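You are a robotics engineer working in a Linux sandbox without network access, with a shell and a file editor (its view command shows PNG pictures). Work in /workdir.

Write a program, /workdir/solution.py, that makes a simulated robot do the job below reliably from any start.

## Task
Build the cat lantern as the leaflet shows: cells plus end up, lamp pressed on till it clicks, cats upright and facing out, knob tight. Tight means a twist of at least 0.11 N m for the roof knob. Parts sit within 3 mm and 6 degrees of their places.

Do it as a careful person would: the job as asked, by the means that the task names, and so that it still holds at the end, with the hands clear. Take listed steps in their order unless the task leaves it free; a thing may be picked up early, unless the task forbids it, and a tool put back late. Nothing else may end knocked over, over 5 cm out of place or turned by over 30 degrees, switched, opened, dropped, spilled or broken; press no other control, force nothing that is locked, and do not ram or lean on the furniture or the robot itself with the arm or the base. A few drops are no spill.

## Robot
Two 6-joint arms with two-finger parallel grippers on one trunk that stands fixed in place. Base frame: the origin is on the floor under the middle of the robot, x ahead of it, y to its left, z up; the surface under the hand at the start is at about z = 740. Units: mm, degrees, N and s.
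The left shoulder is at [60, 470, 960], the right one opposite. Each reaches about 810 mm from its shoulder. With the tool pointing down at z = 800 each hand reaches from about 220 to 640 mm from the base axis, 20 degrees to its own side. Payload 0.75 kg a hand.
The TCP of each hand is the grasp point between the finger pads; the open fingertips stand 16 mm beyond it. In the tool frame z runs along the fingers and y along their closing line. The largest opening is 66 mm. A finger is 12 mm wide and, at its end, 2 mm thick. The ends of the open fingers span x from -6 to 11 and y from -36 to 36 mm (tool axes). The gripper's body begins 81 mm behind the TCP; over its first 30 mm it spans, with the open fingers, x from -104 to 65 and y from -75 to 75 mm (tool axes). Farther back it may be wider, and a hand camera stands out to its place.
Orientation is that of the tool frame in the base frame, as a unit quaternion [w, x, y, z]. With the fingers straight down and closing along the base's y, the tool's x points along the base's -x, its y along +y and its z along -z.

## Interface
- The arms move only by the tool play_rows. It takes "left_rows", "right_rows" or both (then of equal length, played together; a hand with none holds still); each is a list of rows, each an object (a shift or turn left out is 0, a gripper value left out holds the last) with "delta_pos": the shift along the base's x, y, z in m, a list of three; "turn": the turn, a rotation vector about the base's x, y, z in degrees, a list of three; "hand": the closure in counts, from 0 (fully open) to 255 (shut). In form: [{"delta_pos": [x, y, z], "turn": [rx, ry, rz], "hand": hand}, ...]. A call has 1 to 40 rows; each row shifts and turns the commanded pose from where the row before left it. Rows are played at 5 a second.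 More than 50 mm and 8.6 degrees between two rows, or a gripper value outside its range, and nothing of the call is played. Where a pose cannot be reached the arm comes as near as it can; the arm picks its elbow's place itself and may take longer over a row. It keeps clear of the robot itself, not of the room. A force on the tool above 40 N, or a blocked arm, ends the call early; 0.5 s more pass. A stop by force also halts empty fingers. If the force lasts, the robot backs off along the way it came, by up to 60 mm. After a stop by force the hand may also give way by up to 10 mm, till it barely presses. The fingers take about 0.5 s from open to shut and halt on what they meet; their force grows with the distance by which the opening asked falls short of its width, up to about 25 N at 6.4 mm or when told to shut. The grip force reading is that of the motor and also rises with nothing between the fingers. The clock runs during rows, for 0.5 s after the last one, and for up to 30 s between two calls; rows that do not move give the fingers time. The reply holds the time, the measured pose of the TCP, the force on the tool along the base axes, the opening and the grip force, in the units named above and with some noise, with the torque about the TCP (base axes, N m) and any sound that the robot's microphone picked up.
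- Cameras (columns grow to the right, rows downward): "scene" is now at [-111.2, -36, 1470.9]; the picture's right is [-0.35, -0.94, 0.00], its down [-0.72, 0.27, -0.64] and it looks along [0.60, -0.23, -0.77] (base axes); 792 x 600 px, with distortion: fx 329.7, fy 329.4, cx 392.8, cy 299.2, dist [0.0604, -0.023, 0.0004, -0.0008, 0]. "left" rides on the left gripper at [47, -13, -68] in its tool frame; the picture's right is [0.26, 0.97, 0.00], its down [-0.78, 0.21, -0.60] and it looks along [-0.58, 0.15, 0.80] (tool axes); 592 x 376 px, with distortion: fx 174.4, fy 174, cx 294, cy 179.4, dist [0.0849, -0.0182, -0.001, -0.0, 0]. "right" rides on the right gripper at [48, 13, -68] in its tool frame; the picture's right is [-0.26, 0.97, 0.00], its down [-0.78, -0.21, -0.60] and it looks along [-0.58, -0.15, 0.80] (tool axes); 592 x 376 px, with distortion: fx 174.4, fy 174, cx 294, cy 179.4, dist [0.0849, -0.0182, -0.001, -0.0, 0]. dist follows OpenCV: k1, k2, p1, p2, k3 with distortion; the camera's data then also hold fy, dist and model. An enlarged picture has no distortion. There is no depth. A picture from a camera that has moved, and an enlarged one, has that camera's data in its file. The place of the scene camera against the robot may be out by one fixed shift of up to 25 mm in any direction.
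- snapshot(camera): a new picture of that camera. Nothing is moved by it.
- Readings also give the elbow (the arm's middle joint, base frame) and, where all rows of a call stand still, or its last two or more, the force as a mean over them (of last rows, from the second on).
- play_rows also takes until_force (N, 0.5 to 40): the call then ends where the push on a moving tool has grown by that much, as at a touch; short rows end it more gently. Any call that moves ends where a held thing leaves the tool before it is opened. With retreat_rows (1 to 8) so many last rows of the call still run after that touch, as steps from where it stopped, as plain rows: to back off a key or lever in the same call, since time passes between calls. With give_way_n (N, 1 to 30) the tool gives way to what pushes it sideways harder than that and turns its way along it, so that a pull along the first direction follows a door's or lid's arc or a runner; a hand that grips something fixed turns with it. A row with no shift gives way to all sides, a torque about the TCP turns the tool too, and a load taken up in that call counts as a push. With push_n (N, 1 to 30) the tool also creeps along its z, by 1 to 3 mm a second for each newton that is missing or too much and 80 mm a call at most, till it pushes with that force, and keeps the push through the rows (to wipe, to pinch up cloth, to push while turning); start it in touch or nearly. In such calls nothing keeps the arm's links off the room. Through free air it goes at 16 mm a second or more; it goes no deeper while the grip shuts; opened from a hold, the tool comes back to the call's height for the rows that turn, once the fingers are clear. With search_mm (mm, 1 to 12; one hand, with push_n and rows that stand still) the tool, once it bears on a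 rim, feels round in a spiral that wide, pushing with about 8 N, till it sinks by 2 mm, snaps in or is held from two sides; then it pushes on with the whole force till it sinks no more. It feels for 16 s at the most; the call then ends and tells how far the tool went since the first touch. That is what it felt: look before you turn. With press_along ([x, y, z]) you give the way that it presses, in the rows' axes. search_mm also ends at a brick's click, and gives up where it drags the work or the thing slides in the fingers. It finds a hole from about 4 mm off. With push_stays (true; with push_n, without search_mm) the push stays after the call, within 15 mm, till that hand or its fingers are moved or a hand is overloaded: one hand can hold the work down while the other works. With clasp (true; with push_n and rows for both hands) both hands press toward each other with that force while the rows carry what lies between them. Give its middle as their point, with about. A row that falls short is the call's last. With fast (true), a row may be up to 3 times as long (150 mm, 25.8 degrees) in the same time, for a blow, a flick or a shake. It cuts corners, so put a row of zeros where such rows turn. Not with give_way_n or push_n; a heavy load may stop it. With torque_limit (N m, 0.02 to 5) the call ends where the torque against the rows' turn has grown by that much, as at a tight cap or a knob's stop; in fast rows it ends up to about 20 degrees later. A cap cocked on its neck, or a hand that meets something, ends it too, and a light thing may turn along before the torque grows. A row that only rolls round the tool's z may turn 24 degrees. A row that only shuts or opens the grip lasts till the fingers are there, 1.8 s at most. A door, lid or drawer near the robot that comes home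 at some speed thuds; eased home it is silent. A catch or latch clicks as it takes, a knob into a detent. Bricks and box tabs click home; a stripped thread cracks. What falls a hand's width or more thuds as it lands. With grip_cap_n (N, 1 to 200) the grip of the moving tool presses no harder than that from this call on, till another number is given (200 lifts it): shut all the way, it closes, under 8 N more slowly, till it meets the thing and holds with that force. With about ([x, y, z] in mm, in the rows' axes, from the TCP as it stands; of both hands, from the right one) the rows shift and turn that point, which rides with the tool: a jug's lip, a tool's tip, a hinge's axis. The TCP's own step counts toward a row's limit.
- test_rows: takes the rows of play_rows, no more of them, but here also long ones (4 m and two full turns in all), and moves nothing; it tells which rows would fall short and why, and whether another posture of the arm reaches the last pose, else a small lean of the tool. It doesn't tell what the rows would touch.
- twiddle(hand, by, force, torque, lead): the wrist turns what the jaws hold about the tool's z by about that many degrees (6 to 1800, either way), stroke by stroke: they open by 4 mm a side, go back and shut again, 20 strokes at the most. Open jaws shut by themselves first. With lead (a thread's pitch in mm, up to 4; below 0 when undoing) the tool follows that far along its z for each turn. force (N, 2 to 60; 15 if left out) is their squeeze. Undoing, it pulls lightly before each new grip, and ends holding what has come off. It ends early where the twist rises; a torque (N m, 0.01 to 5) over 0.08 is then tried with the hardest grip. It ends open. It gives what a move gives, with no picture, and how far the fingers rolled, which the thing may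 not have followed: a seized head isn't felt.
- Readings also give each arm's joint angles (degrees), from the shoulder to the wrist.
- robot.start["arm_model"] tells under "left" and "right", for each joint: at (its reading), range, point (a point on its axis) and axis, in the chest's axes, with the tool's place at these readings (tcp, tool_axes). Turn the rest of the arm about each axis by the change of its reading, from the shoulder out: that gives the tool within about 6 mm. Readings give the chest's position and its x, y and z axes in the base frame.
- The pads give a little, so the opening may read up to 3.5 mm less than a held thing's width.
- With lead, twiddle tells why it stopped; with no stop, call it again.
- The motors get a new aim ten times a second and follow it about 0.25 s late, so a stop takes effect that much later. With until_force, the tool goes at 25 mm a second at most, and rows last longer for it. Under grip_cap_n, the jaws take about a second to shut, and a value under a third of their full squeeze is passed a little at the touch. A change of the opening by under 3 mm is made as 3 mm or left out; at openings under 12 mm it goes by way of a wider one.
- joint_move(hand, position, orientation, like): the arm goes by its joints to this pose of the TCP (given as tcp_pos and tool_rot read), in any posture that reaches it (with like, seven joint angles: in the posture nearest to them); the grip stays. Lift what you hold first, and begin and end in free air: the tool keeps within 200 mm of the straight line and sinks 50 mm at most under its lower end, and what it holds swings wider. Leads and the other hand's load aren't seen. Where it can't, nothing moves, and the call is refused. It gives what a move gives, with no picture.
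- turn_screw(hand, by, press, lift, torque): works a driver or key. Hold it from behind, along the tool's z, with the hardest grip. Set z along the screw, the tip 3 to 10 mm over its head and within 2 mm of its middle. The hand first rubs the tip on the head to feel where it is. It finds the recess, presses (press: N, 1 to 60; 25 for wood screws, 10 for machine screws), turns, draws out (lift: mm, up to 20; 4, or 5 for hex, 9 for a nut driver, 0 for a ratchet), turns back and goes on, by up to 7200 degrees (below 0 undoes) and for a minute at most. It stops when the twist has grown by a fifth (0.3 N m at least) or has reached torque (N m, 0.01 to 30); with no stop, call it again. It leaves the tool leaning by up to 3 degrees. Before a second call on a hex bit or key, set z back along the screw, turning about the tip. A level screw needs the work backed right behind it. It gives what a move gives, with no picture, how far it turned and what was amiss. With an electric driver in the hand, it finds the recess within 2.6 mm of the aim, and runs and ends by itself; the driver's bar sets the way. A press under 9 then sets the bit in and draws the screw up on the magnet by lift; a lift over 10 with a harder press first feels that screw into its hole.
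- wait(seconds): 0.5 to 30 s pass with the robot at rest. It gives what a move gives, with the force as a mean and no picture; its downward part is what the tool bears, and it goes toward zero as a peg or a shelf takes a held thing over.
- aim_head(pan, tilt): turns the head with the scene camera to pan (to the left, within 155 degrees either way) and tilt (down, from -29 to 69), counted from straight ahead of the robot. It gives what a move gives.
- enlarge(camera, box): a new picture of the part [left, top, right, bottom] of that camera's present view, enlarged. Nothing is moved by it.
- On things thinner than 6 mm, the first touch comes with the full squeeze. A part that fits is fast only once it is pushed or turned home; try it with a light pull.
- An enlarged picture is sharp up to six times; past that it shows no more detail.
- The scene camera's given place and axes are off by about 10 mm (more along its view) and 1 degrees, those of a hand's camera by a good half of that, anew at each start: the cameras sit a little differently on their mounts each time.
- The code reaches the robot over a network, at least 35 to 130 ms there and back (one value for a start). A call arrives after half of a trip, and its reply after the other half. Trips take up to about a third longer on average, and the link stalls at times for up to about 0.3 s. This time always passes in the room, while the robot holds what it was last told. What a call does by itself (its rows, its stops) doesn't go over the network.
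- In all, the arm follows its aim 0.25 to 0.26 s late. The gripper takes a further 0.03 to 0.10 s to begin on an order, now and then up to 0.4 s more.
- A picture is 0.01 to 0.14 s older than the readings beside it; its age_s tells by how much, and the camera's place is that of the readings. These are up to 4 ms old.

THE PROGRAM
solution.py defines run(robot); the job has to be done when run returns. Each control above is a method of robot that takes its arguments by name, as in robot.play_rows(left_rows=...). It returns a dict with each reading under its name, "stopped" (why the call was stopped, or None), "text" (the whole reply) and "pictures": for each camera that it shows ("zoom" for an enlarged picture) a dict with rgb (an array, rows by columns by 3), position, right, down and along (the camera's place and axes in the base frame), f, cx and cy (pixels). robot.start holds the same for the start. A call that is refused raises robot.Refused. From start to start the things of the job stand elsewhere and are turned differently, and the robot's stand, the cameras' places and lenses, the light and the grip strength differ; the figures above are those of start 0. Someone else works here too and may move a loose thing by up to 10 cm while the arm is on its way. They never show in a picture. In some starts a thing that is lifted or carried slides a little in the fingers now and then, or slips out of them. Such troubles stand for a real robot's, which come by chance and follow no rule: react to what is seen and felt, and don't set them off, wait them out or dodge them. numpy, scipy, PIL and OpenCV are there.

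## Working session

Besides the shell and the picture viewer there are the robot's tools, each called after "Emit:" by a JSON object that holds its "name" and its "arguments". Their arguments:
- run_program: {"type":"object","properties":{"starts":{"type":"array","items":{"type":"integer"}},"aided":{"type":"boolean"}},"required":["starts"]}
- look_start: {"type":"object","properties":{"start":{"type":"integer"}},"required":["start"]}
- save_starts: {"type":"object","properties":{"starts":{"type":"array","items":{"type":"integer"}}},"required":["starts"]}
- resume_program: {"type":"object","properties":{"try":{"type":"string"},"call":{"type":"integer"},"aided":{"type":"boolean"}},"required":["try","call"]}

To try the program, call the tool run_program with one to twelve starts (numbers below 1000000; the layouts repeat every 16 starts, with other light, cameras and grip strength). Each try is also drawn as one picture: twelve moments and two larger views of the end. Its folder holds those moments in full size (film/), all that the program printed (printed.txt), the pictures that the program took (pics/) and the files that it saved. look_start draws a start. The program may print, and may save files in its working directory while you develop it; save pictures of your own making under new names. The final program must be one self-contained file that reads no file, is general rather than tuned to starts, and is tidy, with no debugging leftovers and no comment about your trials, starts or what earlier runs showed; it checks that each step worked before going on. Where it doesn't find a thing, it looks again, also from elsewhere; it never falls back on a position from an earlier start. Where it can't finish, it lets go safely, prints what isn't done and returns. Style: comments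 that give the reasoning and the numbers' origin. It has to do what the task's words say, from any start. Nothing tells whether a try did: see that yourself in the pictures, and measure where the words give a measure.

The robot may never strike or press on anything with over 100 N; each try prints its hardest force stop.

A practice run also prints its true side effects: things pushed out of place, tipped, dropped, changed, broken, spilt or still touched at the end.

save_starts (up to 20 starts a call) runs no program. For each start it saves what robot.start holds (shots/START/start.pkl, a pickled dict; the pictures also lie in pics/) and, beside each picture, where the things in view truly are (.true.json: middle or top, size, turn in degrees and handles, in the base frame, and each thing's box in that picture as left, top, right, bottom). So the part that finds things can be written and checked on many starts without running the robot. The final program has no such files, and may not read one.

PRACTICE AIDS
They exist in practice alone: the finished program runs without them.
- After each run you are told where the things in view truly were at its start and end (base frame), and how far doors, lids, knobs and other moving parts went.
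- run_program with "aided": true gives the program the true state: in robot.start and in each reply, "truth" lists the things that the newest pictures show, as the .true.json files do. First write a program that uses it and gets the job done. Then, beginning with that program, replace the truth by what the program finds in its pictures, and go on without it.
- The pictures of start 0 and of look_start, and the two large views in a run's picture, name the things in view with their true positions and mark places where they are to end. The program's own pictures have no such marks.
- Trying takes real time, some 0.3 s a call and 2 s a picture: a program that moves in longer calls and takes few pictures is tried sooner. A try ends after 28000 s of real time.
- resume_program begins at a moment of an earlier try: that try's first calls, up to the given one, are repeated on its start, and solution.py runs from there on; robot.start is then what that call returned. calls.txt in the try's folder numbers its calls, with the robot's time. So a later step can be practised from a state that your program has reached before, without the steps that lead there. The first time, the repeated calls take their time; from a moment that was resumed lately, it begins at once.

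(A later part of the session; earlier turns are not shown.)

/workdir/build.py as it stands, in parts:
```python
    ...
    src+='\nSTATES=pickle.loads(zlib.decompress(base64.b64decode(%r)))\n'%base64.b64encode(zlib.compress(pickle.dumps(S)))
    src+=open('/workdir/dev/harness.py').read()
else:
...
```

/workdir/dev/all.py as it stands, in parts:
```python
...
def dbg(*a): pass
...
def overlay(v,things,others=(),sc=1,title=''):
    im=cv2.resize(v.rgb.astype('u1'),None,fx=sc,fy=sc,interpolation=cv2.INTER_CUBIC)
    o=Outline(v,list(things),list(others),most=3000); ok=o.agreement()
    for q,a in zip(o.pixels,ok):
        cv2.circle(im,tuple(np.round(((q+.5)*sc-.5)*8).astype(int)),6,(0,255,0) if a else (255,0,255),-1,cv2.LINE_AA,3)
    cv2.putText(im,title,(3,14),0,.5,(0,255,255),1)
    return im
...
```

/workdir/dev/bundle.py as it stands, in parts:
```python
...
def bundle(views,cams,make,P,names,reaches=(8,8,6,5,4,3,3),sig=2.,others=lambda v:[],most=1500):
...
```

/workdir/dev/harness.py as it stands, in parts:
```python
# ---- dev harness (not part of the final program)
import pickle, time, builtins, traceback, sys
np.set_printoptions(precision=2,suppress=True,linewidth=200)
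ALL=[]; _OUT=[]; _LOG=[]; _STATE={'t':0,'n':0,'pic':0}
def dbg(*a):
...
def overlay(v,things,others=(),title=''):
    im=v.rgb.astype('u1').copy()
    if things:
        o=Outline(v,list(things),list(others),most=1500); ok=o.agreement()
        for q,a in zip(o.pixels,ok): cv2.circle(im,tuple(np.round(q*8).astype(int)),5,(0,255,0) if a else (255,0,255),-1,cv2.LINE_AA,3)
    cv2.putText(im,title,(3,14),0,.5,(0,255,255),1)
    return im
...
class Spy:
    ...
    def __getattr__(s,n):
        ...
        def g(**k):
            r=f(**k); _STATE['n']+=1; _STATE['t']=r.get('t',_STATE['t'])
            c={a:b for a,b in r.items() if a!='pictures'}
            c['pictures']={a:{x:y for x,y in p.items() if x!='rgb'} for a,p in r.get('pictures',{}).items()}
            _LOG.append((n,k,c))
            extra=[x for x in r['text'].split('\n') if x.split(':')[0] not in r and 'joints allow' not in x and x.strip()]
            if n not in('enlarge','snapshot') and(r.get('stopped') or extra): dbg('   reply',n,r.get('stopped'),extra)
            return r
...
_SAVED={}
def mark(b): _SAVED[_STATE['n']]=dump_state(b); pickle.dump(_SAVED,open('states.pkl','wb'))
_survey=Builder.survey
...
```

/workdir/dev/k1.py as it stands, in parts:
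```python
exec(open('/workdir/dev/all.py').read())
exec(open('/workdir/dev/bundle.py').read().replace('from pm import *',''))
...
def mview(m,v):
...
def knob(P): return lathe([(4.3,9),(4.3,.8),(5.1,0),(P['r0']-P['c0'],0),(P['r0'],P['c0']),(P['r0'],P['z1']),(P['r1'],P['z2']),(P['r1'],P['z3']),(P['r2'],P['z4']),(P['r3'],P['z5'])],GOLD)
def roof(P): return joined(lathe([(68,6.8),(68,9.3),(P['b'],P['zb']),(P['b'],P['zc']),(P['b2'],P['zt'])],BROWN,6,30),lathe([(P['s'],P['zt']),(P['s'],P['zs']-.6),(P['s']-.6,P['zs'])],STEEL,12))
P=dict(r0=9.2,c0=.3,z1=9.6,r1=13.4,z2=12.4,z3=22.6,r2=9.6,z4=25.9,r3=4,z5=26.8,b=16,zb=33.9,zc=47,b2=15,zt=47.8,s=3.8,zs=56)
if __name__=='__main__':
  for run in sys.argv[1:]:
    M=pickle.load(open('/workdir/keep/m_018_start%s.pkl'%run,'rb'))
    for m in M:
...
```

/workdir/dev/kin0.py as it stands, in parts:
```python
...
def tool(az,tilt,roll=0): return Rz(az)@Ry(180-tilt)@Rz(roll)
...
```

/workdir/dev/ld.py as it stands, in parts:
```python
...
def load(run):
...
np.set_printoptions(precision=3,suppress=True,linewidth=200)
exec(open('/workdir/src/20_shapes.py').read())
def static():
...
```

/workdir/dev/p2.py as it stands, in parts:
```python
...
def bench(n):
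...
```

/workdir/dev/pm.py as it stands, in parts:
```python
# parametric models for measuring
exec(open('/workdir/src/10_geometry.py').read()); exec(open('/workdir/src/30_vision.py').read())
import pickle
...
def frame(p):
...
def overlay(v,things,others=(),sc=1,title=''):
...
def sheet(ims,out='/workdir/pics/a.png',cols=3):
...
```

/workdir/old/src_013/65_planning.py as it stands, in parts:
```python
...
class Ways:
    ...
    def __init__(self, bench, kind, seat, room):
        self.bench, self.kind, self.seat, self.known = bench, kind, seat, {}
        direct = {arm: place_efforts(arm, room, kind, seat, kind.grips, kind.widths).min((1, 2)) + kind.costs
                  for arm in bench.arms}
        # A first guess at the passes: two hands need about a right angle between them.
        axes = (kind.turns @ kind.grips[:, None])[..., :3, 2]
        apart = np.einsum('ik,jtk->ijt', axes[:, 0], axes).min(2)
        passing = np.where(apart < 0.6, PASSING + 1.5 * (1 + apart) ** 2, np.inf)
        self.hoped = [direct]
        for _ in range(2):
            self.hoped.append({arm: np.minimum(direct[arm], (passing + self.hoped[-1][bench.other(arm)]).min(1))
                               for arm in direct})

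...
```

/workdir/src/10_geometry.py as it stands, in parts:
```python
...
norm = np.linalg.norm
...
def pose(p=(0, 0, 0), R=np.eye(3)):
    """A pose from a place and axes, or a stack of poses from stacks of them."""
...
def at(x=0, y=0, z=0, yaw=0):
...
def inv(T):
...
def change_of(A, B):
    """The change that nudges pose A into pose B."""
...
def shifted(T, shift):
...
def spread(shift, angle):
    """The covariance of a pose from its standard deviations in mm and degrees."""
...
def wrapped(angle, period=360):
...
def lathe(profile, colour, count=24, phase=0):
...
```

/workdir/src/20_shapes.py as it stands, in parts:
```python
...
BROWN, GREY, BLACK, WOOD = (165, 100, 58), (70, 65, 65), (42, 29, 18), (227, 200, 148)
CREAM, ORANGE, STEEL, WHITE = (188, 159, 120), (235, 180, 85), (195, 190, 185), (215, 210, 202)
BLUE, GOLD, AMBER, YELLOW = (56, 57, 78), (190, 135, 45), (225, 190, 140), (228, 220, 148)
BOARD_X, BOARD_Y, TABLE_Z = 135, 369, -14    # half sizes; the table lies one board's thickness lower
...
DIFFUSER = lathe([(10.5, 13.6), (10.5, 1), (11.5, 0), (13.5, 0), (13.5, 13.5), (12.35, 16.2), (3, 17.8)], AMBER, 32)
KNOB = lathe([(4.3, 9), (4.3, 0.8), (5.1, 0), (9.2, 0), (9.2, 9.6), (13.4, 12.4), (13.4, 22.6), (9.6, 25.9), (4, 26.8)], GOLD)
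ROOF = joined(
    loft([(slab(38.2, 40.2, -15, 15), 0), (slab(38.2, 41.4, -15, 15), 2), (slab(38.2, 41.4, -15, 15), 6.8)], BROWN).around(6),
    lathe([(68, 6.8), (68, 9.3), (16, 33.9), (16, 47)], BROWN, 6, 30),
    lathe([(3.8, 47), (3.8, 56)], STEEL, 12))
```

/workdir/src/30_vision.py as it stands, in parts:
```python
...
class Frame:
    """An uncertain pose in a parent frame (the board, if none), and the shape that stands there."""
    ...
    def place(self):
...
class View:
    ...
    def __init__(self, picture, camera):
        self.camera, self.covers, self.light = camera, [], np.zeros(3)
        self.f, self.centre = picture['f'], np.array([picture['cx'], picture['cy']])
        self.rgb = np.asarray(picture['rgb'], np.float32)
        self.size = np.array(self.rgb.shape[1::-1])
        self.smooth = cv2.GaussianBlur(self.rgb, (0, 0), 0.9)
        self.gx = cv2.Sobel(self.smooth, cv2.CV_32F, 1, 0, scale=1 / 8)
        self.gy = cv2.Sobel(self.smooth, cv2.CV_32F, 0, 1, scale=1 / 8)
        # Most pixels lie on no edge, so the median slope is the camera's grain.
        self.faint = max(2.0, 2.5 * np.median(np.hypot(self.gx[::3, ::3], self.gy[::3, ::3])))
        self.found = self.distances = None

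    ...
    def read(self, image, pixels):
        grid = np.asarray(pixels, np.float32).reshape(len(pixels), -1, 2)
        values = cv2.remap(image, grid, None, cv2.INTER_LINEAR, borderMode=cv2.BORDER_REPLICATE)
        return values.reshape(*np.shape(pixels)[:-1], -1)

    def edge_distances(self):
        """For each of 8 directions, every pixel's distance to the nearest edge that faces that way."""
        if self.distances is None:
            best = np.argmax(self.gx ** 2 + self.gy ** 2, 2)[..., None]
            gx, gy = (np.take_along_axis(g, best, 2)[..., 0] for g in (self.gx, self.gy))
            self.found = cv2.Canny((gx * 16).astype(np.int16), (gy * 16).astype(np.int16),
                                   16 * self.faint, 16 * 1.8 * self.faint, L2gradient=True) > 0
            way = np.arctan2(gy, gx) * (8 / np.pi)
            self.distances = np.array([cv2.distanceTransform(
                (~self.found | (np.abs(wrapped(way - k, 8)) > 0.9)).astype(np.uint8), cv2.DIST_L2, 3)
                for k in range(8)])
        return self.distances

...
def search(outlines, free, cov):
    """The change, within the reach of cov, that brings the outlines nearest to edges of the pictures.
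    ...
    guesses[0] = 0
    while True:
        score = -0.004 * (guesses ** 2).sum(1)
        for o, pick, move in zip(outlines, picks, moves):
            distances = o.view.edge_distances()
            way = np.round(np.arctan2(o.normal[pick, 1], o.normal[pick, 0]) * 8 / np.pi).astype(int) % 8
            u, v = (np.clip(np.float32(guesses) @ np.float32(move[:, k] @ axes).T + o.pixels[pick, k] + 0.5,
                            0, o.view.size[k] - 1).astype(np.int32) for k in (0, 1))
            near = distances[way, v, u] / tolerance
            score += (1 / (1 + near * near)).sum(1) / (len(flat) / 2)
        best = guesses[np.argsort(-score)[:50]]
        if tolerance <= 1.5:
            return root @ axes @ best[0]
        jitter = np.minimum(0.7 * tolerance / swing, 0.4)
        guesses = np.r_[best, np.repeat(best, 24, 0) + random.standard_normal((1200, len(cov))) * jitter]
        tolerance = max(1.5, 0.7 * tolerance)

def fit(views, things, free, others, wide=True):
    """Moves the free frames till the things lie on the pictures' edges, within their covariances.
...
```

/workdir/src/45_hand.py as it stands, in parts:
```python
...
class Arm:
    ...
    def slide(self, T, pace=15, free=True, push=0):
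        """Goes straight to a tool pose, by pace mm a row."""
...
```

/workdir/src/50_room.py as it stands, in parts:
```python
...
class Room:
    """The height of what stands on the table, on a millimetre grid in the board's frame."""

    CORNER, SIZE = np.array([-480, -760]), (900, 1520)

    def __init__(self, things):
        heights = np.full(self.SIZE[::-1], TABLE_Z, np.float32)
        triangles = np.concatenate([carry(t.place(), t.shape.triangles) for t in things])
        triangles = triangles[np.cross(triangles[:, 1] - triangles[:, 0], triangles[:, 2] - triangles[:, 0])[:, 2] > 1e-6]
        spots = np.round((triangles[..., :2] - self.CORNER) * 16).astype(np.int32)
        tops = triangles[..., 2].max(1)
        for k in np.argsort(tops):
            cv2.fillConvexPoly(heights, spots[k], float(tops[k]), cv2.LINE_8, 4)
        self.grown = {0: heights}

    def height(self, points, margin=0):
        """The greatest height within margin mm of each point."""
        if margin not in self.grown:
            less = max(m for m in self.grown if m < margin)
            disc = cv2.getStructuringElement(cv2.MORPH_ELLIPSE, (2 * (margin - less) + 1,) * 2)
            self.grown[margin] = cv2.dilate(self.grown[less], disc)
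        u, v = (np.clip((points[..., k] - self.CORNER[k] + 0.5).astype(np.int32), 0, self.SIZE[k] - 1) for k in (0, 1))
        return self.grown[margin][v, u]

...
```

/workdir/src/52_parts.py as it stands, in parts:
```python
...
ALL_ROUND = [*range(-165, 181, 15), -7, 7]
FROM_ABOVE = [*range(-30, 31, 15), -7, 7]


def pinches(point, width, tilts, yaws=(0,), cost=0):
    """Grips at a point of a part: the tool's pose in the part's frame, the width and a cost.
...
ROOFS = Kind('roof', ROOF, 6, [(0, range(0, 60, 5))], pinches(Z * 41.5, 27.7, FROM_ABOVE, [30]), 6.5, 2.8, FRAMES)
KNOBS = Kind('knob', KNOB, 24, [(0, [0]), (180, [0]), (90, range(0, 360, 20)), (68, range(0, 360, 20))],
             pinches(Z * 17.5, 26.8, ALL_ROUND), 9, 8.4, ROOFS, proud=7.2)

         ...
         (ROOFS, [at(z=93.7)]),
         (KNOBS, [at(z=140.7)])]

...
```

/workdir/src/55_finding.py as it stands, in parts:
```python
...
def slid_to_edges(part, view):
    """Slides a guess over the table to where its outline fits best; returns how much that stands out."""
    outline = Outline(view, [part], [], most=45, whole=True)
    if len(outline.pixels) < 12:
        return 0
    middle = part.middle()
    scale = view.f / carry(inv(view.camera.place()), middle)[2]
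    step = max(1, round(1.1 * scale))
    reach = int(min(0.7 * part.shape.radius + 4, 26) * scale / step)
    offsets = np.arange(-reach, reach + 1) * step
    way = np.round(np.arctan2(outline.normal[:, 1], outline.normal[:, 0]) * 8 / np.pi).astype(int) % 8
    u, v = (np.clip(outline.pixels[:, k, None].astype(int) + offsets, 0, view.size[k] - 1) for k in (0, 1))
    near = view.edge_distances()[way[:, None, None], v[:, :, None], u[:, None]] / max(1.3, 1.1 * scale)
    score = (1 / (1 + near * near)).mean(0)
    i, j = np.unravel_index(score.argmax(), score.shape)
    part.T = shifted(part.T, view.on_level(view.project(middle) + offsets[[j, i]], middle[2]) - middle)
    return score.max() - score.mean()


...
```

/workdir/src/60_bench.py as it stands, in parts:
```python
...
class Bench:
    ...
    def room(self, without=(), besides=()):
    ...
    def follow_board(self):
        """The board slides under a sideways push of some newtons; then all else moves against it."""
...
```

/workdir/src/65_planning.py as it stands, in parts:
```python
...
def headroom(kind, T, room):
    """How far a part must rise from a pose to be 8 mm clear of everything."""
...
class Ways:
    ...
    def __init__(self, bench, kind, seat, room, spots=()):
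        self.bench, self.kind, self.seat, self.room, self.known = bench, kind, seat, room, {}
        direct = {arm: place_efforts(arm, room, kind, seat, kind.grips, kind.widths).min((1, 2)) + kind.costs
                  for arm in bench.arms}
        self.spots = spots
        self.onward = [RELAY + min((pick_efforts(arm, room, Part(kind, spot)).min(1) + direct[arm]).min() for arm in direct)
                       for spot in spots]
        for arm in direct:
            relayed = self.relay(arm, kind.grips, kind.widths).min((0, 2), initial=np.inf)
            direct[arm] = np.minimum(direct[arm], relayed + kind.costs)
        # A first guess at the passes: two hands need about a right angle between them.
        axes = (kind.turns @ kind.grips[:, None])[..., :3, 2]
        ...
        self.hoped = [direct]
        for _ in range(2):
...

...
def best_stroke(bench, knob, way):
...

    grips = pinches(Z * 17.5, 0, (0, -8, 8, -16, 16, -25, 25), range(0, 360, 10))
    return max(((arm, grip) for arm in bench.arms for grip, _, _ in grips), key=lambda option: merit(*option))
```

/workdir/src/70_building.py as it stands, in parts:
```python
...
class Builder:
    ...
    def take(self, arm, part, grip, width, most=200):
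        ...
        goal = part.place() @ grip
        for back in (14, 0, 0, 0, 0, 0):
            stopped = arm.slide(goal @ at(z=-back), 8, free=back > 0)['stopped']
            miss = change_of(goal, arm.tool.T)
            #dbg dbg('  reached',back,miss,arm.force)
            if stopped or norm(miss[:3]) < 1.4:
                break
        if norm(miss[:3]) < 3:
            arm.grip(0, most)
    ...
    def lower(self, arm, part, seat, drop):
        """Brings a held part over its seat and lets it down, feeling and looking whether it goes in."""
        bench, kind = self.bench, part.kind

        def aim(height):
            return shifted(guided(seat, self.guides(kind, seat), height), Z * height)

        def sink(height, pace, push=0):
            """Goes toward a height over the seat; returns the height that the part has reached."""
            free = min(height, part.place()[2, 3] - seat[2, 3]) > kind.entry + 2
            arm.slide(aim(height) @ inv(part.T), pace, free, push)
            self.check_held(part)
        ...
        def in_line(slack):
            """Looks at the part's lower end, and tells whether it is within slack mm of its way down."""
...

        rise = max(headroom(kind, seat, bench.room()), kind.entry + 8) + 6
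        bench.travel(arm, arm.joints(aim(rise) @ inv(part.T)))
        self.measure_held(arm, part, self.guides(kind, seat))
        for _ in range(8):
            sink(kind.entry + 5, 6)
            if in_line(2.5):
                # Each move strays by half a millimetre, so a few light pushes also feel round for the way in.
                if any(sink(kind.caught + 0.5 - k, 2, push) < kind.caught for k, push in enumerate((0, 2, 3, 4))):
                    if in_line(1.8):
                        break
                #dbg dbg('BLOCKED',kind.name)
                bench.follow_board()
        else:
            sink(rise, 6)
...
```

```bash
cd /workdir && cat > dev/k2.py <<'E'
exec(open('/workdir/dev/k1.py').read().split("if __name__")[0])
views=[];cams=[];moms=[]
for run,ns in (('32',(881,887,902,937,970,1062)),('36',(891,897)),('42',(793,799,813,853,917,1048)),('39',(853,860,869,875)),('40',(936,942,956,984))):
    M=pickle.load(open('/workdir/keep/m_018_start%s.pkl'%run,'rb'))
    for m in M:
        if m['n'] not in ns: continue
        K=dict(m['parts']); vs=[mview(m,v) for v in m['views'][1:3]]
        r=Frame(K['roof'],spread((2,2,.5),(.3,.3,1.5)),shape=ROOF)
        fit(vs,[r],[r],[])
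        D=inv(r.T)@K['knob']; on=D[2,3]<56
        k=Frame(at(0,0,D[2,3]) if on else D,spread((.05,.05,2),(.3,.3,.01)) if on else spread((1,1,2),(2,2,.01)),parent=r)
        e=vs[0].camera; e.cov=spread(.7,.001); r.cov=spread((2,2,1),(.5,.5,1.5))
        for v in vs: v.mom=(r,k)
        views+=vs; cams+=[r,k,e]; moms.append((run,m['n'],m['held'],r,k,e,e.T,vs))
def make(P):
    a,b=knob(P),roof(P)
    return lambda v:[Frame(np.eye(4),parent=v.mom[1],shape=a),Frame(np.eye(4),parent=v.mom[0],shape=b)]
bundle(views,cams,make,P,[n for n in P if n not in('c0',)],reaches=(10,8,6,5,4,3),sig=1,most=600)
for run,n,h,r,k,e,T,vs in moms: print(run,n,h,r.T[:3,3],k.T[:3,3],change_of(T,e.T)[:3])
S=make(P); sheet([overlay(v,S(v)) for mm in (moms[1],moms[2],moms[5],moms[6]) for v in mm[-1]],cols=4)
E
time python dev/k2.py
```

```text
reach 10 agree 0.770 bias -0.12
reach 8 agree 0.824 bias -0.05
reach 6 agree 0.822 bias -0.03
reach 5 agree 0.824 bias -0.03
reach 4 agree 0.825 bias -0.02
reach 3 agree 0.824 bias -0.02
r0=8.95(0.04) z1=9.60(1.00) r1=13.31(0.01) z2=12.07(0.08) z3=22.08(0.08) r2=8.20(0.33) z4=25.89(0.20) r3=4.00(1.00) z5=26.80(1.00) b=16.05(0.02) zb=33.50(0.05) zc=46.29(0.10) b2=15.11(0.02) zt=47.83(0.04) s=3.88(0.04) zs=57.38(0.16)
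32 881 True [ 0.28 -0.91 93.58] [-1.19 -1.67 63.13] [ 0.09 -0.07  0.53]
32 887 True [-0.15 -1.04 94.36] [-0.01 -0.01 55.25] [ 0.04 -0.07  0.45]
32 902 False [ 0.42 -0.84 93.9 ] [-0.    0.   54.61] [ 0.43 -0.62  0.51]
32 937 False [ 0.34 -0.89 93.96] [-0.   -0.   52.38] [ 0.35 -0.78  0.52]
32 970 False [ 1.1  -0.4  93.73] [ 0.01 -0.   50.07] [ 0.13 -1.02  1.01]
32 1062 False [ 0.44 -0.54 94.11] [-0.01  0.   47.69] [ 0.5  -0.79  0.38]
36 891 True [-0.02 -0.29 93.82] [-0.21  0.73 62.38] [ 0.12 -0.06  0.3 ]
36 897 True [-1.57 -1.41 94.35] [-0.01 -0.   55.25] [ 0.07 -0.12  0.37]
42 793 True [-0.73 -1.22 93.58] [-0.43  0.38 63.29] [ 0.06 -0.07  0.14]
42 799 True [-2.34 -2.63 94.19] [ 0.   -0.   55.24] [ 0.07 -0.1   0.03]
42 813 False [ 0.34 -0.89 93.41] [ 0.   -0.   54.74] [ 0.45 -0.3   0.46]
42 853 False [ 0.63 -0.74 93.75] [ 0.   -0.01 52.48] [ 0.27 -0.71  0.27]
42 917 False [ 0.63 -0.39 93.58] [ 0.   -0.01 49.03] [ 0.09 -0.88  0.62]
42 1048 False [ 0.57 -0.41 93.77] [ 0.   -0.02 47.56] [ 0.18 -0.77  0.54]
39 853 True [ 0.24 -0.81 93.6 ] [-1.82  2.01 63.4 ] [-0.06 -0.12  0.01]
39 860 True [ 0.04 -0.8  93.78] [-0.01  0.01 55.3 ] [-0.13 -0.08 -0.1 ]
39 869 False [-0.54 -0.15 93.87] [ 0.01 -0.01 54.71] [ 0.07 -0.28 -0.05]
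39 875 False [-0.62 -0.25 93.47] [-0.   -0.01 54.73] [0.22 0.02 0.18]
40 936 True [ 0.89 -0.68 94.06] [ 0.26  0.99 62.15] [ 0.08 -0.13 -0.06]
40 942 True [-0.32 -1.11 94.75] [-0.    0.01 55.26] [ 0.01 -0.11  0.05]
40 956 False [ 0.4  -0.51 93.59] [-0.01 -0.01 54.73] [ 0.33 -0.17  0.74]
40 984 False [ 0.67 -0.15 93.58] [-0.01 -0.01 52.56] [ 0.15 -0.36  0.71]
real	0m15.668s
user	0m28.196s
sys	0m1.316s
```

View /workdir/pics/a.png

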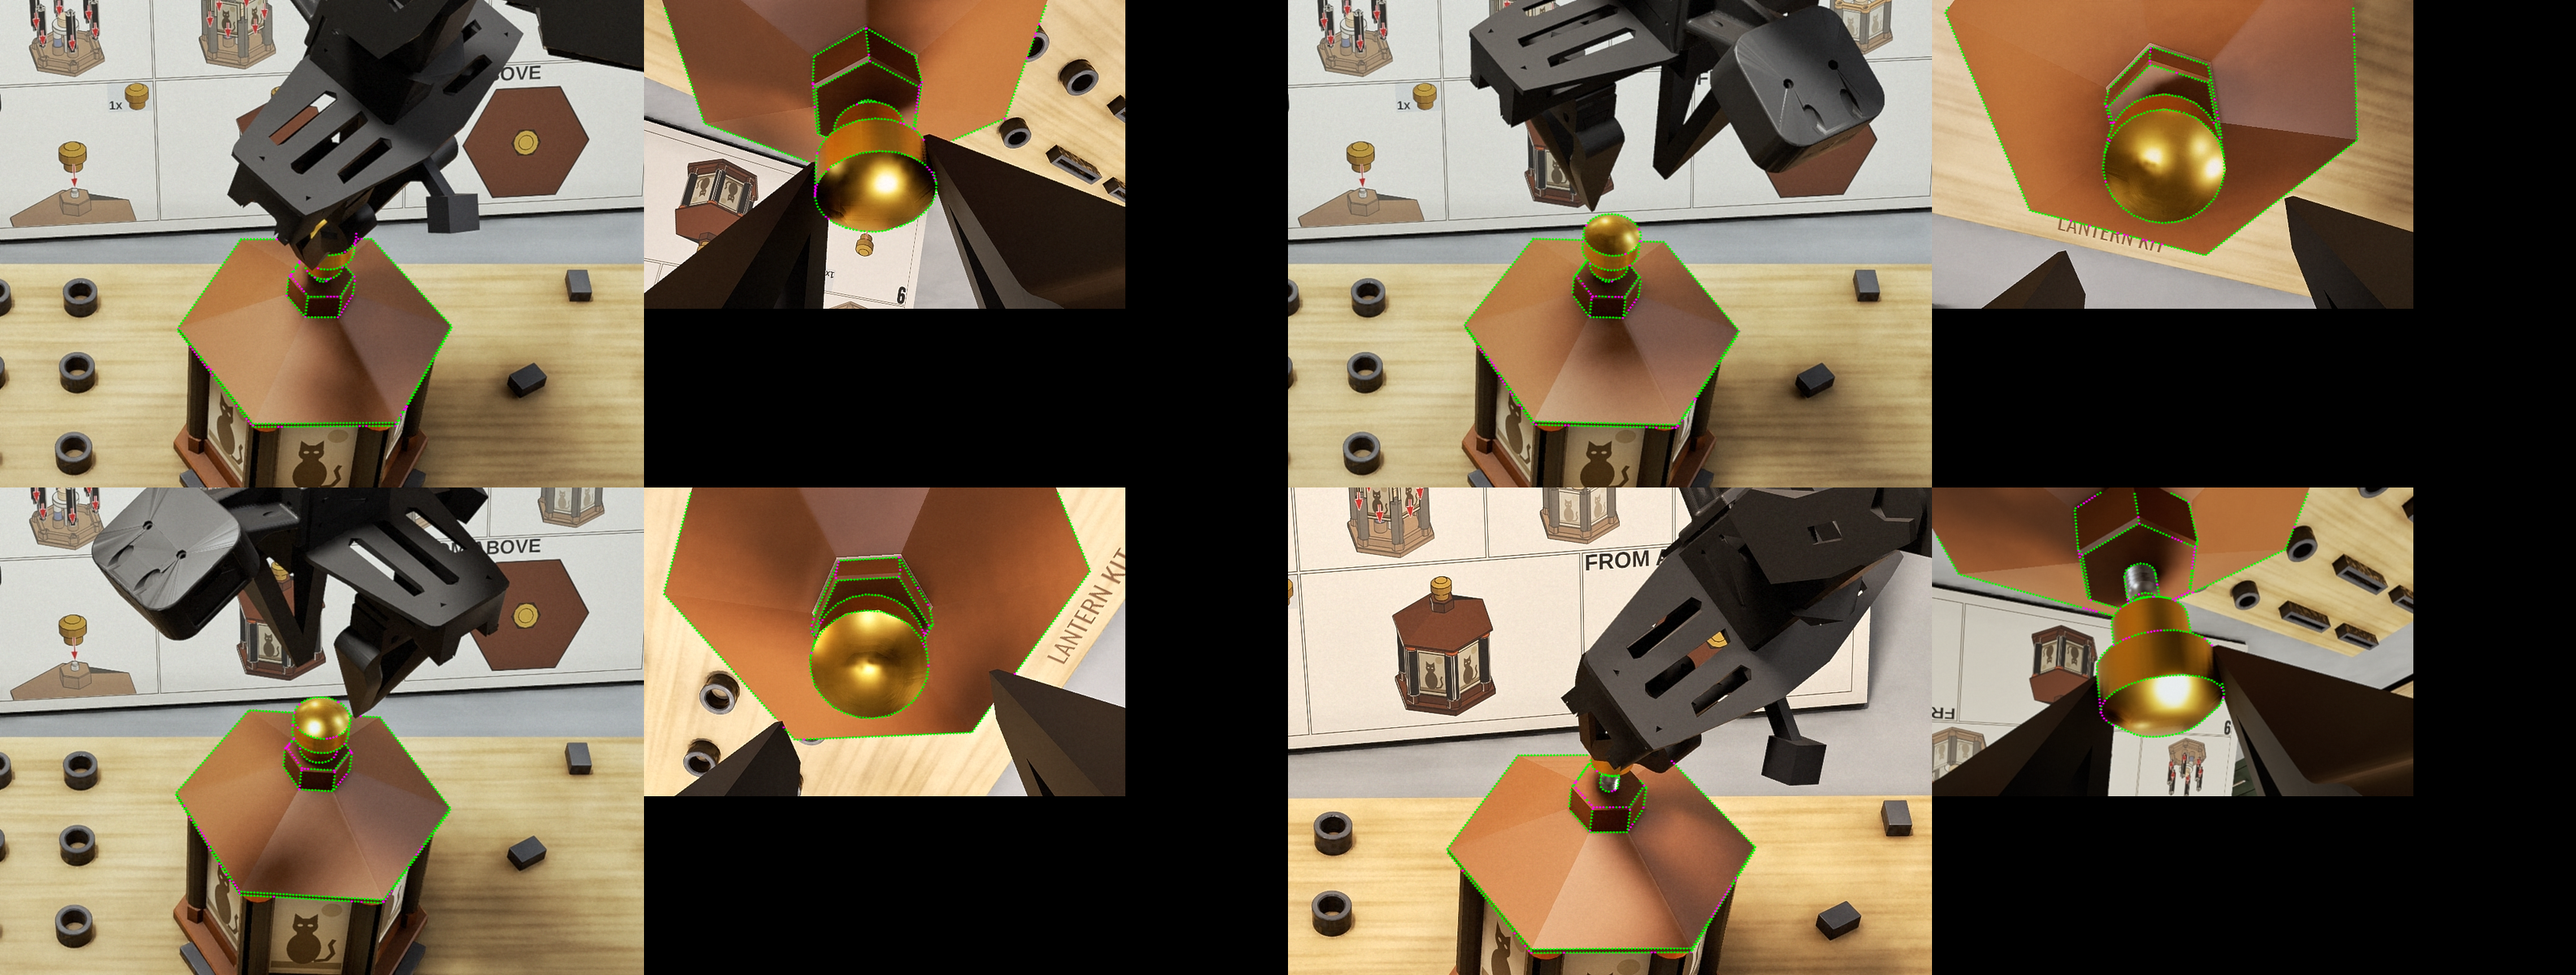

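```bash
cd /workdir && python - <<'E'
import re,collections,numpy as np
D=collections.defaultdict(list); B=collections.Counter(); N=collections.Counter(); S=collections.defaultdict(list)
for s in (32,36,39,40,42):
    kind=None
    for l in open(f'runs/018_start{s}/out.txt'):
        m=re.search(r'measure (.*?) \[',l)
        if m: kind=m.group(1)
        if ' line ' in l:
            v=[float(x) for x in re.findall(r'-?\d+\.\d*',l.split('line')[1])]
            D[kind].append((s,v))
        if 'BLOCKED' in l: B[kind]+=1
        if 'SEATED' in l: S[kind].append([float(x) for x in re.findall(r'-?\d+\.\d*',l.split('SEATED')[1])])
caught=dict(cell=14.2,lamp=4.4,diffuser=6.5,post=7.9,panel=69,roof=2.8,knob=8.4); caught['top frame']=2.5
np.set_printoptions(precision=2,suppress=True,linewidth=200)
for k,v in D.items():
    a=np.array([x for s,x in v if x[6]<caught[k]+1.2 and not(k=='knob' and s==36)])
    print(k,'blocked',B[k],'n',len(a),'mean',a.mean(0),'sd',a.std(0),'max',np.linalg.norm(a[:,:2],axis=1).max())
    a=np.array(S[k]); print('     seated',a.mean(0),a.std(0),np.abs(a).max(0))
E
grep -h BLOCKED -B6 runs/018_start40/out.txt | grep -v -E "  tool |surprise|measure" | sed -E 's/ +/ /g; s/\[ /[/g' | cut -c1-120
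```

```text
cell blocked 3 n 15 mean [ 0.11 -0.23  0.    0.07 -0.23 -0.18 13.12] sd [0.68 0.57 0.   0.85 1.07 0.63 0.77] max 1.4993998799519759
     seated [-0.05 -0.25  0.86  0.11 -0.05 -0.03] [0.31 0.4  0.92 0.56 0.47 0.16] [0.77 1.45 2.37 1.28 1.22 0.38]
lamp blocked 3 n 5 mean [ 0.02 -0.11  0.   -0.47 -0.29 -0.45  3.02] sd [0.56 0.21 0.   0.81 1.39 0.57 0.53] max 0.7629547824084989
     seated [-0.25 -0.03  1.73  0.07 -0.4  -0.16] [0.31 0.13 0.45 0.27 0.37 0.25] [0.64 0.2  2.78 0.66 0.89 0.54]
diffuser blocked 0 n 5 mean [ 0.62  0.21  0.   -0.05  0.   -0.26  5.05] sd [0.26 0.27 0.   0.09 0.3  0.42 0.8 ] max 0.9602083107326242
     seated [-0.04 -0.15  0.25  0.18 -0.33 -0.26] [0.25 0.37 0.09 0.25 0.17 0.72] [0.43 0.57 0.4  0.66 0.57 1.08]
post blocked 0 n 30 mean [-0.    0.1   0.   -0.11 -0.04  0.11  6.68] sd [0.23 0.4  0.   0.41 0.27 0.28 1.02] max 1.260198397078809
     seated [ 0.03  0.18 -0.12  0.01  0.01  0.01] [0.23 0.37 0.49 0.18 0.11 0.52] [0.49 1.26 1.05 0.58 0.32 1.58]
panel blocked 1 n 30 mean [-0.02 -0.08  0.    0.    0.03  0.08 67.12] sd [0.37 0.69 0.   0.34 0.21 0.48 1.53] max 1.6635504200354134
     seated [ 0.18 -0.01  0.45  0.03 -0.03 -0.09] [0.51 0.57 0.48 0.32 0.39 0.53] [1.17 1.27 1.53 0.71 1.01 1.11]
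top frame blocked 0 n 5 mean [-0.22 -0.32  0.   -0.22  0.12 -0.09  1.48] sd [0.47 0.26 0.   0.11 0.18 0.18 0.48] max 1.1682465493208187
     seated [-0.06 -0.37 -0.32 -0.05 -0.03  0.23] [0.21 0.12 0.1  0.06 0.07 0.31] [0.33 0.59 0.47 0.16 0.1  0.83]
roof blocked 0 n 5 mean [ 0.07 -0.31  0.    0.06  0.11  0.07  1.35] sd [0.3  0.44 0.   0.14 0.09 0.2  0.62] max 1.0358088626768938
     seated [-0.41 -0.34 -0.28 -0.09 -0.04  0.2 ] [0.53 0.3  0.22 0.1  0.15 0.4 ] [1.2  0.82 0.59 0.24 0.2  0.93]
knob blocked 63 n 4 mean [ 1.07  0.7   0.    0.68 -0.46 -0.22  7.35] sd [0.16 0.35 0.   0.34 0.38 0.35 0.43] max 1.6542369842317033
     seated [ 0.08 -0.63  3.17 -0.18  0.38  0.27] [0.44 0.44 3.7  0.44 0.28 0.52] [0.79 1.3  7.19 1.01 0.69 0.99]
 188.9 #75 line [-1.31 -1.1 0. -0.32 -0.02 0.82] 23.57
 193.9 #76 down 14.70 0 [-0.54 -2.83 4.12] [1.8 -4. -0.7]
 195.9 #77 down 13.70 2 [-0.45 -2.07 5.13] [-1.7 1.8 1. ]
 198.3 #78 down 12.70 3 [0.12 -2.28 6.12] [-5.5 7.5 1.3]
 200.7 #79 down 11.70 4 [0.16 -2.32 7.14] [-0.7 0.4 0.7]
 200.7 #79 BLOCKED cell
--
 203.0 #85 line [-0.19 -1.43 0. -0.56 -0.15 0.5 ] 24.44
 207.6 #86 down 14.70 0 [0.11 -2.42 4.29] [-3.4 5.4 -1.1]
 209.5 #87 down 13.70 2 [0.55 -1.92 5.34] [1.9 -3.5 1.7]
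 211.9 #88 down 12.70 3 [0.64 -1.89 6.25] [-6.2 8.2 -0.2]
 214.4 #89 down 11.70 4 [1.01 -2.21 7.18] [-4.9 7.8 0.3]
 214.4 #89 BLOCKED cell
--
 433.9 #235 line [0.85 -1.75 0. -2.25 1.17 1.42] 12.18
 438.1 #236 down 4.90 0 [2.02 1.27 3.12] [4.4 5. 3.3]
 440.0 #237 down 3.90 2 [2.11 1.53 4. ] [1.9 1.4 1.8]
 442.0 #238 down 2.90 3 [1.19 0.99 3.51] [-1. -1.3 1.7]
 443.9 #239 down 1.90 4 [1.14 1.28 4.26] [1.3 1.8 4.2]
 443.9 #239 BLOCKED lamp
--
 449.9 #250 line [1.3 0.04 0. 0.22 -0.46 0.64] 12.64
 454.6 #251 down 4.90 0 [1.31 1.28 3.36] [-0.5 -2.8 -0.1]
 456.9 #252 down 3.90 2 [1.11 1.24 4.37] [1.1 0.3 1.4]
 458.8 #253 down 2.90 3 [1.74 1.92 5.42] [-0.4 0.2 3. ]
 461.2 #254 down 1.90 4 [1.81 2.03 6.41] [-3. -5.3 2.2]
 461.2 #254 BLOCKED lamp
--
 463.9 #260 line [-0.56 1.7 0. 0.21 -0.05 1.23] 12.63
 468.1 #261 down 4.90 0 [0.11 1.4 1.99] [-0.1 -1.9 0. ]
 469.9 #262 down 3.90 2 [0.33 1.43 2.9 ] [1.4 1.9 3.4]
 471.8 #263 down 2.90 3 [0.41 1.49 3.87] [-3.1 -2.9 2.6]
 473.8 #264 down 1.90 4 [0.36 1.32 4.67] [-1.2 -2.3 4. ]
 473.8 #264 BLOCKED lamp
--
 947.2 #562 line [0.92 0.02 0. 0.57 0.12 -0.02] 83.74
 952.5 #563 down 69.50 0 [-0.4 -1.74 3.22] [-3.5 5.8 -1.3]
 954.4 #564 down 68.50 2 [0.09 -3.05 5.02] [5.6 -10. 1.9]
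 956.8 #565 down 67.50 3 [0.31 -2.89 5.22] [-4.7 7.1 -0.2]
 959.1 #566 down 66.50 4 [-0.37 -2.45 6.11] [-6.7 10.7 -1.1]
 959.1 #566 BLOCKED panel
```

```bash
cd /workdir && cp -r src old/src_019 && python - <<'E'
import re
def sub(f,a,b,n=1):
    s=open(f).read(); assert s.count(a)>=1,(f,a); assert n!=1 or s.count(a)==1,(f,a,s.count(a)); open(f,'w').write(s.replace(a,b))
f='src/20_shapes.py'
sub(f,"KNOB = lathe([(4.3, 9), (4.3, 0.8), (5.1, 0), (9.2, 0), (9.2, 9.6), (13.4, 12.4), (13.4, 22.6), (9.6, 25.9), (4, 26.8)], GOLD)",
 "KNOB = lathe([(4.3, 9), (4.3, 0), (8.65, 0), (8.95, 0.3), (8.95, 10), (13.3, 12.05), (13.3, 22.1), (8.2, 25.9), (3, 26.4)], GOLD)")
sub(f,"""    lathe([(68, 6.8), (68, 9.3), (16, 33.9), (16, 47)], BROWN, 6, 30),
    lathe([(3.8, 47), (3.8, 56)], STEEL, 12))""","""    lathe([(68, 6.8), (68, 9.3), (16.05, 33.5), (16.05, 46.3), (15.1, 47.8)], BROWN, 6, 30),
    lathe([(3.9, 47.8), (3.9, 56.4), (3.3, 57)], STEEL, 12))""")
f='src/52_parts.py'
sub(f,"pinches(Z * 17.5, 26.8, ALL_ROUND), 9, 8.4, ROOFS, proud=7.2)","pinches(KNOB_RIM, 26.6, ALL_ROUND), 9.3, 9, ROOFS, proud=7.5)")
sub(f,"(KNOBS, [at(z=140.7)])]","(KNOBS, [at(z=141.3)])]")
sub(f,"FROM_ABOVE = [*range(-30, 31, 15), -7, 7]\n","FROM_ABOVE = [*range(-30, 31, 15), -7, 7]\nKNOB_RIM = Z * 17\n")
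sub('src/65_planning.py',"pinches(Z * 17.5, 0,","pinches(KNOB_RIM, 0,")
f='src/30_vision.py'
sub(f,"""        self.rgb = np.asarray(picture['rgb'], np.float32)
        self.size = np.array(self.rgb.shape[1::-1])
        self.smooth = cv2.GaussianBlur(self.rgb, (0, 0), 0.9)
        self.gx = cv2.Sobel(self.smooth, cv2.CV_32F, 1, 0, scale=1 / 8)
        self.gy = cv2.Sobel(self.smooth, cv2.CV_32F, 0, 1, scale=1 / 8)
        # Most pixels lie on no edge, so the median slope is the camera's grain.
        self.faint = max(2.0, 2.5 * np.median(np.hypot(self.gx[::3, ::3], self.gy[::3, ::3])))
""","""        smooth = cv2.GaussianBlur(np.asarray(picture['rgb'], np.float32), (0, 0), 0.9)
        self.smooth, self.size = cv2.convertScaleAbs(smooth), np.array(smooth.shape[1::-1])
        # Whole numbers spare memory; the slopes count in sixteenths of a grey level a pixel.
        self.gx, self.gy = (np.int16(np.round(cv2.Sobel(smooth, cv2.CV_32F, k, 1 - k, scale=2))) for k in (1, 0))
        # Most pixels lie on no edge, so the median slope is the camera's grain.
        self.faint = max(32.0, 2.5 * float(np.median(np.hypot(self.gx[::3, ::3], self.gy[::3, ::3]))))
""")
sub(f,"        return values.reshape(*np.shape(pixels)[:-1], -1)","        return np.float32(values).reshape(*np.shape(pixels)[:-1], -1)")
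sub(f,'''every pixel's distance to the nearest edge that faces that way."""''','''every pixel's distance in quarter pixels to the nearest edge that faces that way."""''')
sub(f,"best = np.argmax(self.gx ** 2 + self.gy ** 2, 2)[..., None]","best = np.argmax(np.hypot(self.gx, self.gy), 2)[..., None]")
sub(f,"""            self.found = cv2.Canny((gx * 16).astype(np.int16), (gy * 16).astype(np.int16),
                                   16 * self.faint, 16 * 1.8 * self.faint, L2gradient=True) > 0
""","""            self.found = cv2.Canny(gx, gy, self.faint, 1.8 * self.faint, L2gradient=True) > 0
""")
sub(f,"""            self.distances = np.array([cv2.distanceTransform(
                (~self.found | (np.abs(wrapped(way - k, 8)) > 0.9)).astype(np.uint8), cv2.DIST_L2, 3)
                for k in range(8)])""","""            blanks = (np.uint8(~self.found | (np.abs(wrapped(way - k, 8)) > 0.9)) for k in range(8))
            self.distances = np.array([np.uint8(np.minimum(4 * cv2.distanceTransform(blank, cv2.DIST_L2, 3) + 0.5, 255))
                                       for blank in blanks])""")
sub(f,"near = distances[way, v, u] / tolerance","near = distances[way, v, u] / np.float32(4 * tolerance)")
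sub('src/55_finding.py',"u[:, None]] / max(1.3, 1.1 * scale)","u[:, None]] / 4 / max(1.3, 1.1 * scale)")
f='src/50_room.py'
sub(f,'''on a millimetre grid in the board's frame."""''','''in tenths of a mm on a millimetre grid in the board's frame."""''')
sub(f,"np.full(self.SIZE[::-1], TABLE_Z, np.float32)","np.full(self.SIZE[::-1], 10 * TABLE_Z, np.int16)")
sub(f,"float(tops[k])","round(10 * tops[k])")
sub(f,"return self.grown[margin][v, u]","return self.grown[margin][v, u] / np.float32(10)")
f='src/65_planning.py'
sub(f,"self.bench, self.kind, self.seat, self.room, self.known = bench, kind, seat, room, {}","self.bench, self.kind, self.seat, self.known = bench, kind, seat, {}")
sub(f,"        self.spots = spots\n","        self.spots, self.room = spots, room if spots else None\n")
f='src/70_building.py'
sub(f,"""        for back in (14, 0, 0, 0, 0, 0):
            stopped = arm.slide(goal @ at(z=-back), 8, free=back > 0)['stopped']
            miss = change_of(goal, arm.tool.T)
            #dbg dbg('  reached',back,miss,arm.force)
            if stopped or norm(miss[:3]) < 1.4:
                break
""","""        arm.slide(goal @ at(z=-14), 8)
        ahead = np.zeros(3)
        for slack in (1.4, 1.4, 1.7, 2, 2.5, 3):
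            stopped = arm.slide(goal @ pose(ahead), 8, free=False)['stopped']
            miss = change_of(goal, arm.tool.T)
            #dbg dbg('  reached',ahead,miss,arm.force)
            if stopped or norm(miss[:3]) < slack:
                break
            # About half of a miss is chance.  The rest is made up for, but by too little to press hard.
            ahead = np.clip(ahead - miss[:3] / 2, -4, 4)
""")
sub(f,"""        bench, kind = self.bench, part.kind

        def aim(height):""","""        bench, kind, ahead = self.bench, part.kind, np.zeros(3)

        def aim(height):""")
sub(f,"arm.slide(aim(height) @ inv(part.T), pace, free, push)","arm.slide(shifted(aim(height), ahead) @ inv(part.T), pace, free, push)")
sub(f,"""        rise = max(headroom(kind, seat, bench.room()), kind.entry + 8) + 6
""",'''        def goes_in():
            """Each move strays by half a millimetre, so a few light pushes also feel round for the way in."""
            if sink(kind.caught + 0.5, 2) < kind.caught:
                return True
            ahead[:2] = np.clip(ahead[:2] + (aim(kind.caught) - part.place())[:2, 3] / 2, -2, 2)
            return any(sink(kind.caught + 1.5 - push, 2, push) < kind.caught for push in (2, 3, 4))

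        rise = max(headroom(kind, seat, bench.room()), kind.entry + 8) + 6
''')
sub(f,"""        for _ in range(8):
            sink(kind.entry + 5, 6)
            if in_line(2.5):
                # Each move strays by half a millimetre, so a few light pushes also feel round for the way in.
                if any(sink(kind.caught + 0.5 - k, 2, push) < kind.caught for k, push in enumerate((0, 2, 3, 4))):
                    if in_line(1.8):
                        break
                #dbg dbg('BLOCKED',kind.name)
                bench.follow_board()
""","""        touches = 0
        for _ in range(7):
            # The thread takes the knob at a touch, and it would then lift the roof; so it is only shifted.
            hooked = touches * (kind is KNOBS)
            sink(kind.caught if hooked else kind.entry + 5, 6)
            if hooked or in_line(2.5):
                if goes_in() and in_line(1.8 + hooked / 3):
                    break
                #dbg dbg('BLOCKED',kind.name)
                touches += 1
                bench.follow_board()
""")
f='dev/harness.py'
sub(f,"im=v.rgb.astype('u1').copy()","im=v.smooth.copy()")
sub(f,"import pickle, time,","import resource, pickle, time,")
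sub(f,"def mark(b): ","def mark(b): dbg('  mem',resource.getrusage(0).ru_maxrss//1024); ")
sub(f,"            r=f(**k); _STATE['n']+=1;","            if time.time()-_T0>_LIMIT: raise TimeoutError('dev limit')\n            r=f(**k); _STATE['n']+=1;")
sub(f,"ALL=[]; _OUT=[];","_T0=time.time(); _LIMIT=8400\nALL=[]; _OUT=[];")
sub('dev/all.py',"im=cv2.resize(v.rgb.astype('u1')","im=cv2.resize(v.smooth")
E
grep -n "\.rgb\|\.gx\|\.gy\|faint\|\.smooth" src/* dev/p3.py dev/d2.py | cut -c1-170; cat dev/d2.py | head -50; cat dev/p3.py
```

```text
src/30_vision.py:28:        self.smooth, self.size = cv2.convertScaleAbs(smooth), np.array(smooth.shape[1::-1])
src/30_vision.py:30:        self.gx, self.gy = (np.int16(np.round(cv2.Sobel(smooth, cv2.CV_32F, k, 1 - k, scale=2))) for k in (1, 0))
src/30_vision.py:32:        self.faint = max(32.0, 2.5 * float(np.median(np.hypot(self.gx[::3, ::3], self.gy[::3, ::3]))))
src/30_vision.py:69:            best = np.argmax(np.hypot(self.gx, self.gy), 2)[..., None]
src/30_vision.py:70:            gx, gy = (np.take_along_axis(g, best, 2)[..., 0] for g in (self.gx, self.gy))
src/30_vision.py:71:            self.found = cv2.Canny(gx, gy, self.faint, 1.8 * self.faint, L2gradient=True) > 0
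src/30_vision.py:181:        n, gx, gy = self.normal[:, None, None], view.read(view.gx, spots), view.read(view.gy, spots)
src/30_vision.py:185:        peak = (b > a) & (b >= c) & (b > view.faint) & (aslant[:, 1:-1] < 0.6 * b)
src/30_vision.py:187:        weight = peak * b / (b + 3 * view.faint)
src/35_plan_view.py:42:        seen = contrast(view.read(view.smooth, pixels), valid, 10)
src/55_finding.py:44:        view.light = hues(np.percentile(view.read(view.smooth, spots), 60, axis=0)) - hues(WOOD)
src/55_finding.py:58:                miss = (np.median(hues(view.read(view.smooth, mine)), 0) - view.light - hues(colour)) / leeway
src/55_finding.py:70:    slope = norm(np.hypot(view.gx[v, u], view.gy[v, u]), axis=1)
src/55_finding.py:75:                            weights=np.clip(mm, 0, 1.5) * slope / (slope + 8 * view.faint))[0]
src/55_finding.py:88:    seen = hues(view.read(view.smooth, view.project(view.on_level(spot, 10) + grid))) - view.light
from all import *
from d1 import refine
def label(n):
    S,H,tr,L=survey(n); known=static(); t=time.time(); ALL.clear()
    refine(S,known); refine(S,known)
    for v in H:
        J=transfer(v.camera.T); v.camera.cov=spread(1,.25); fit([v],known,[v.camera],known)
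    for v in S+H: note_light(v,known[0],known)
    want=[ROOFS,LAMPS,CELLS,CELLS,CELLS,KNOBS,DIFFUSERS]
    f=identify(want,S,S+H,known,.5)
    for v in H:
        miss=list(want)
        for p in f: miss.remove(p.kind)
        if not miss: break
        g=identify(miss,[v],S+H,known+f,.5)
        for p in g: p.late=1
        f+=g
    print(n,'%.0fs'%(time.time()-t),len(f),' | '.join('%s%s %.2f %s t%.0f'%(p.kind.name[:4],'*'*hasattr(p,'late'),p.rating,np.round(p.middle()).astype(int),angle_between(p.T[:3,2],Z)) for p in sorted(f,key=lambda p:p.kind.name)))
    rest=[p for p in ALL if all(norm(p.middle()-q.middle())>8 or p.kind!=q.kind or angle_between(p.T[:3,2],q.T[:3,2])>20 for q in f)]
    rest.sort(key=lambda p:-p.rating)
    print('    next:',' | '.join('%s %.2f(%.2f/%d/%.2f) %s t%.0f'%(p.kind.name[:4],p.rating,*p.note,np.round(p.middle()).astype(int),angle_between(p.T[:3,2],Z)) for p in rest[:3]),flush=True)
    return [(p.kind.name,p.T,p.rating) for p in f]
if __name__=='__main__':
    for n in map(int,sys.argv[1:]): pickle.dump(label(n),open('lab%d.pkl'%n,'wb'))
# kinematic dry run of the whole Builder on the 16 layouts (perfect arm, perfect sight)
exec(open('all.py').read()); exec(open('p2.py').read().split('def sim')[0].replace('from all import *',''))
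OUT=[]; V=os.environ.get('V')
def dbg(*a):
    s=' '.join(('%.1f'%x if isinstance(x,(float,np.floating)) else str(x)) for x in a)
    if V: print(s)
    if a[0] in('TROUBLE','GAVE UP') or 'NARROW' in s: OUT.append(CUR[0]+': '+s[:14]+s[-40:].split(']')[-1])
    if a[0]=='CHOSE': CUR[0]=a[1]
CUR=['']; ROWS=[0]
def mark(b): pass
def follow(s,path,free=True,push=0,**k):
    s.q=np.array(path[-1]); ROWS[0]+=len(path)+5.5; s.update(); s.force=0; s.sent=chain(s.q)[0]
    if room_in_joints(s.q)<-5: OUT.append('JOINT %s %s'%(CUR[0],s.q))
    if push>23: s.sounds.append('snap')
    return {'stopped':None}
def grip(s,width,most=200):
    s.width=width if width else s.last; s.update(); ROWS[0]+=6
def send(s,poses,**k): s.twist=1
Arm.follow,Arm.grip,Arm.send=follow,grip,send
_take=Builder.take
def take(s,arm,part,g,w,most=200): arm.last=w; return _take(s,arm,part,g,w,most)
Builder.take=take
_ho=Builder.hand_over
def ho(s,*a): N['pass']+=1; return _ho(s,*a)
Builder.hand_over=ho
_cs=Builder.check_seated
Bench.measure=lambda *a,**k:1; Bench.follow_board=lambda s:None; Builder.survey=lambda s:None
SKIP=[K[k] for k in os.environ.get('SKIP','').split(',') if k]
for n in map(int,sys.argv[1:]):
    t=time.time(); OUT.clear(); N={'pass':0}; ROWS[0]=0
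    B=Builder(Fake(n)); B.bench=bench(n)
    for a in B.bench.arms: a.force=0
    try: B.build(); B.withdraw()
    except Trouble as e: OUT.append('GAVE UP %s'%e)
    print(n,'%.0fs'%(time.time()-t),N,'sim %.0f'%(ROWS[0]/5),OUT,flush=True)
```

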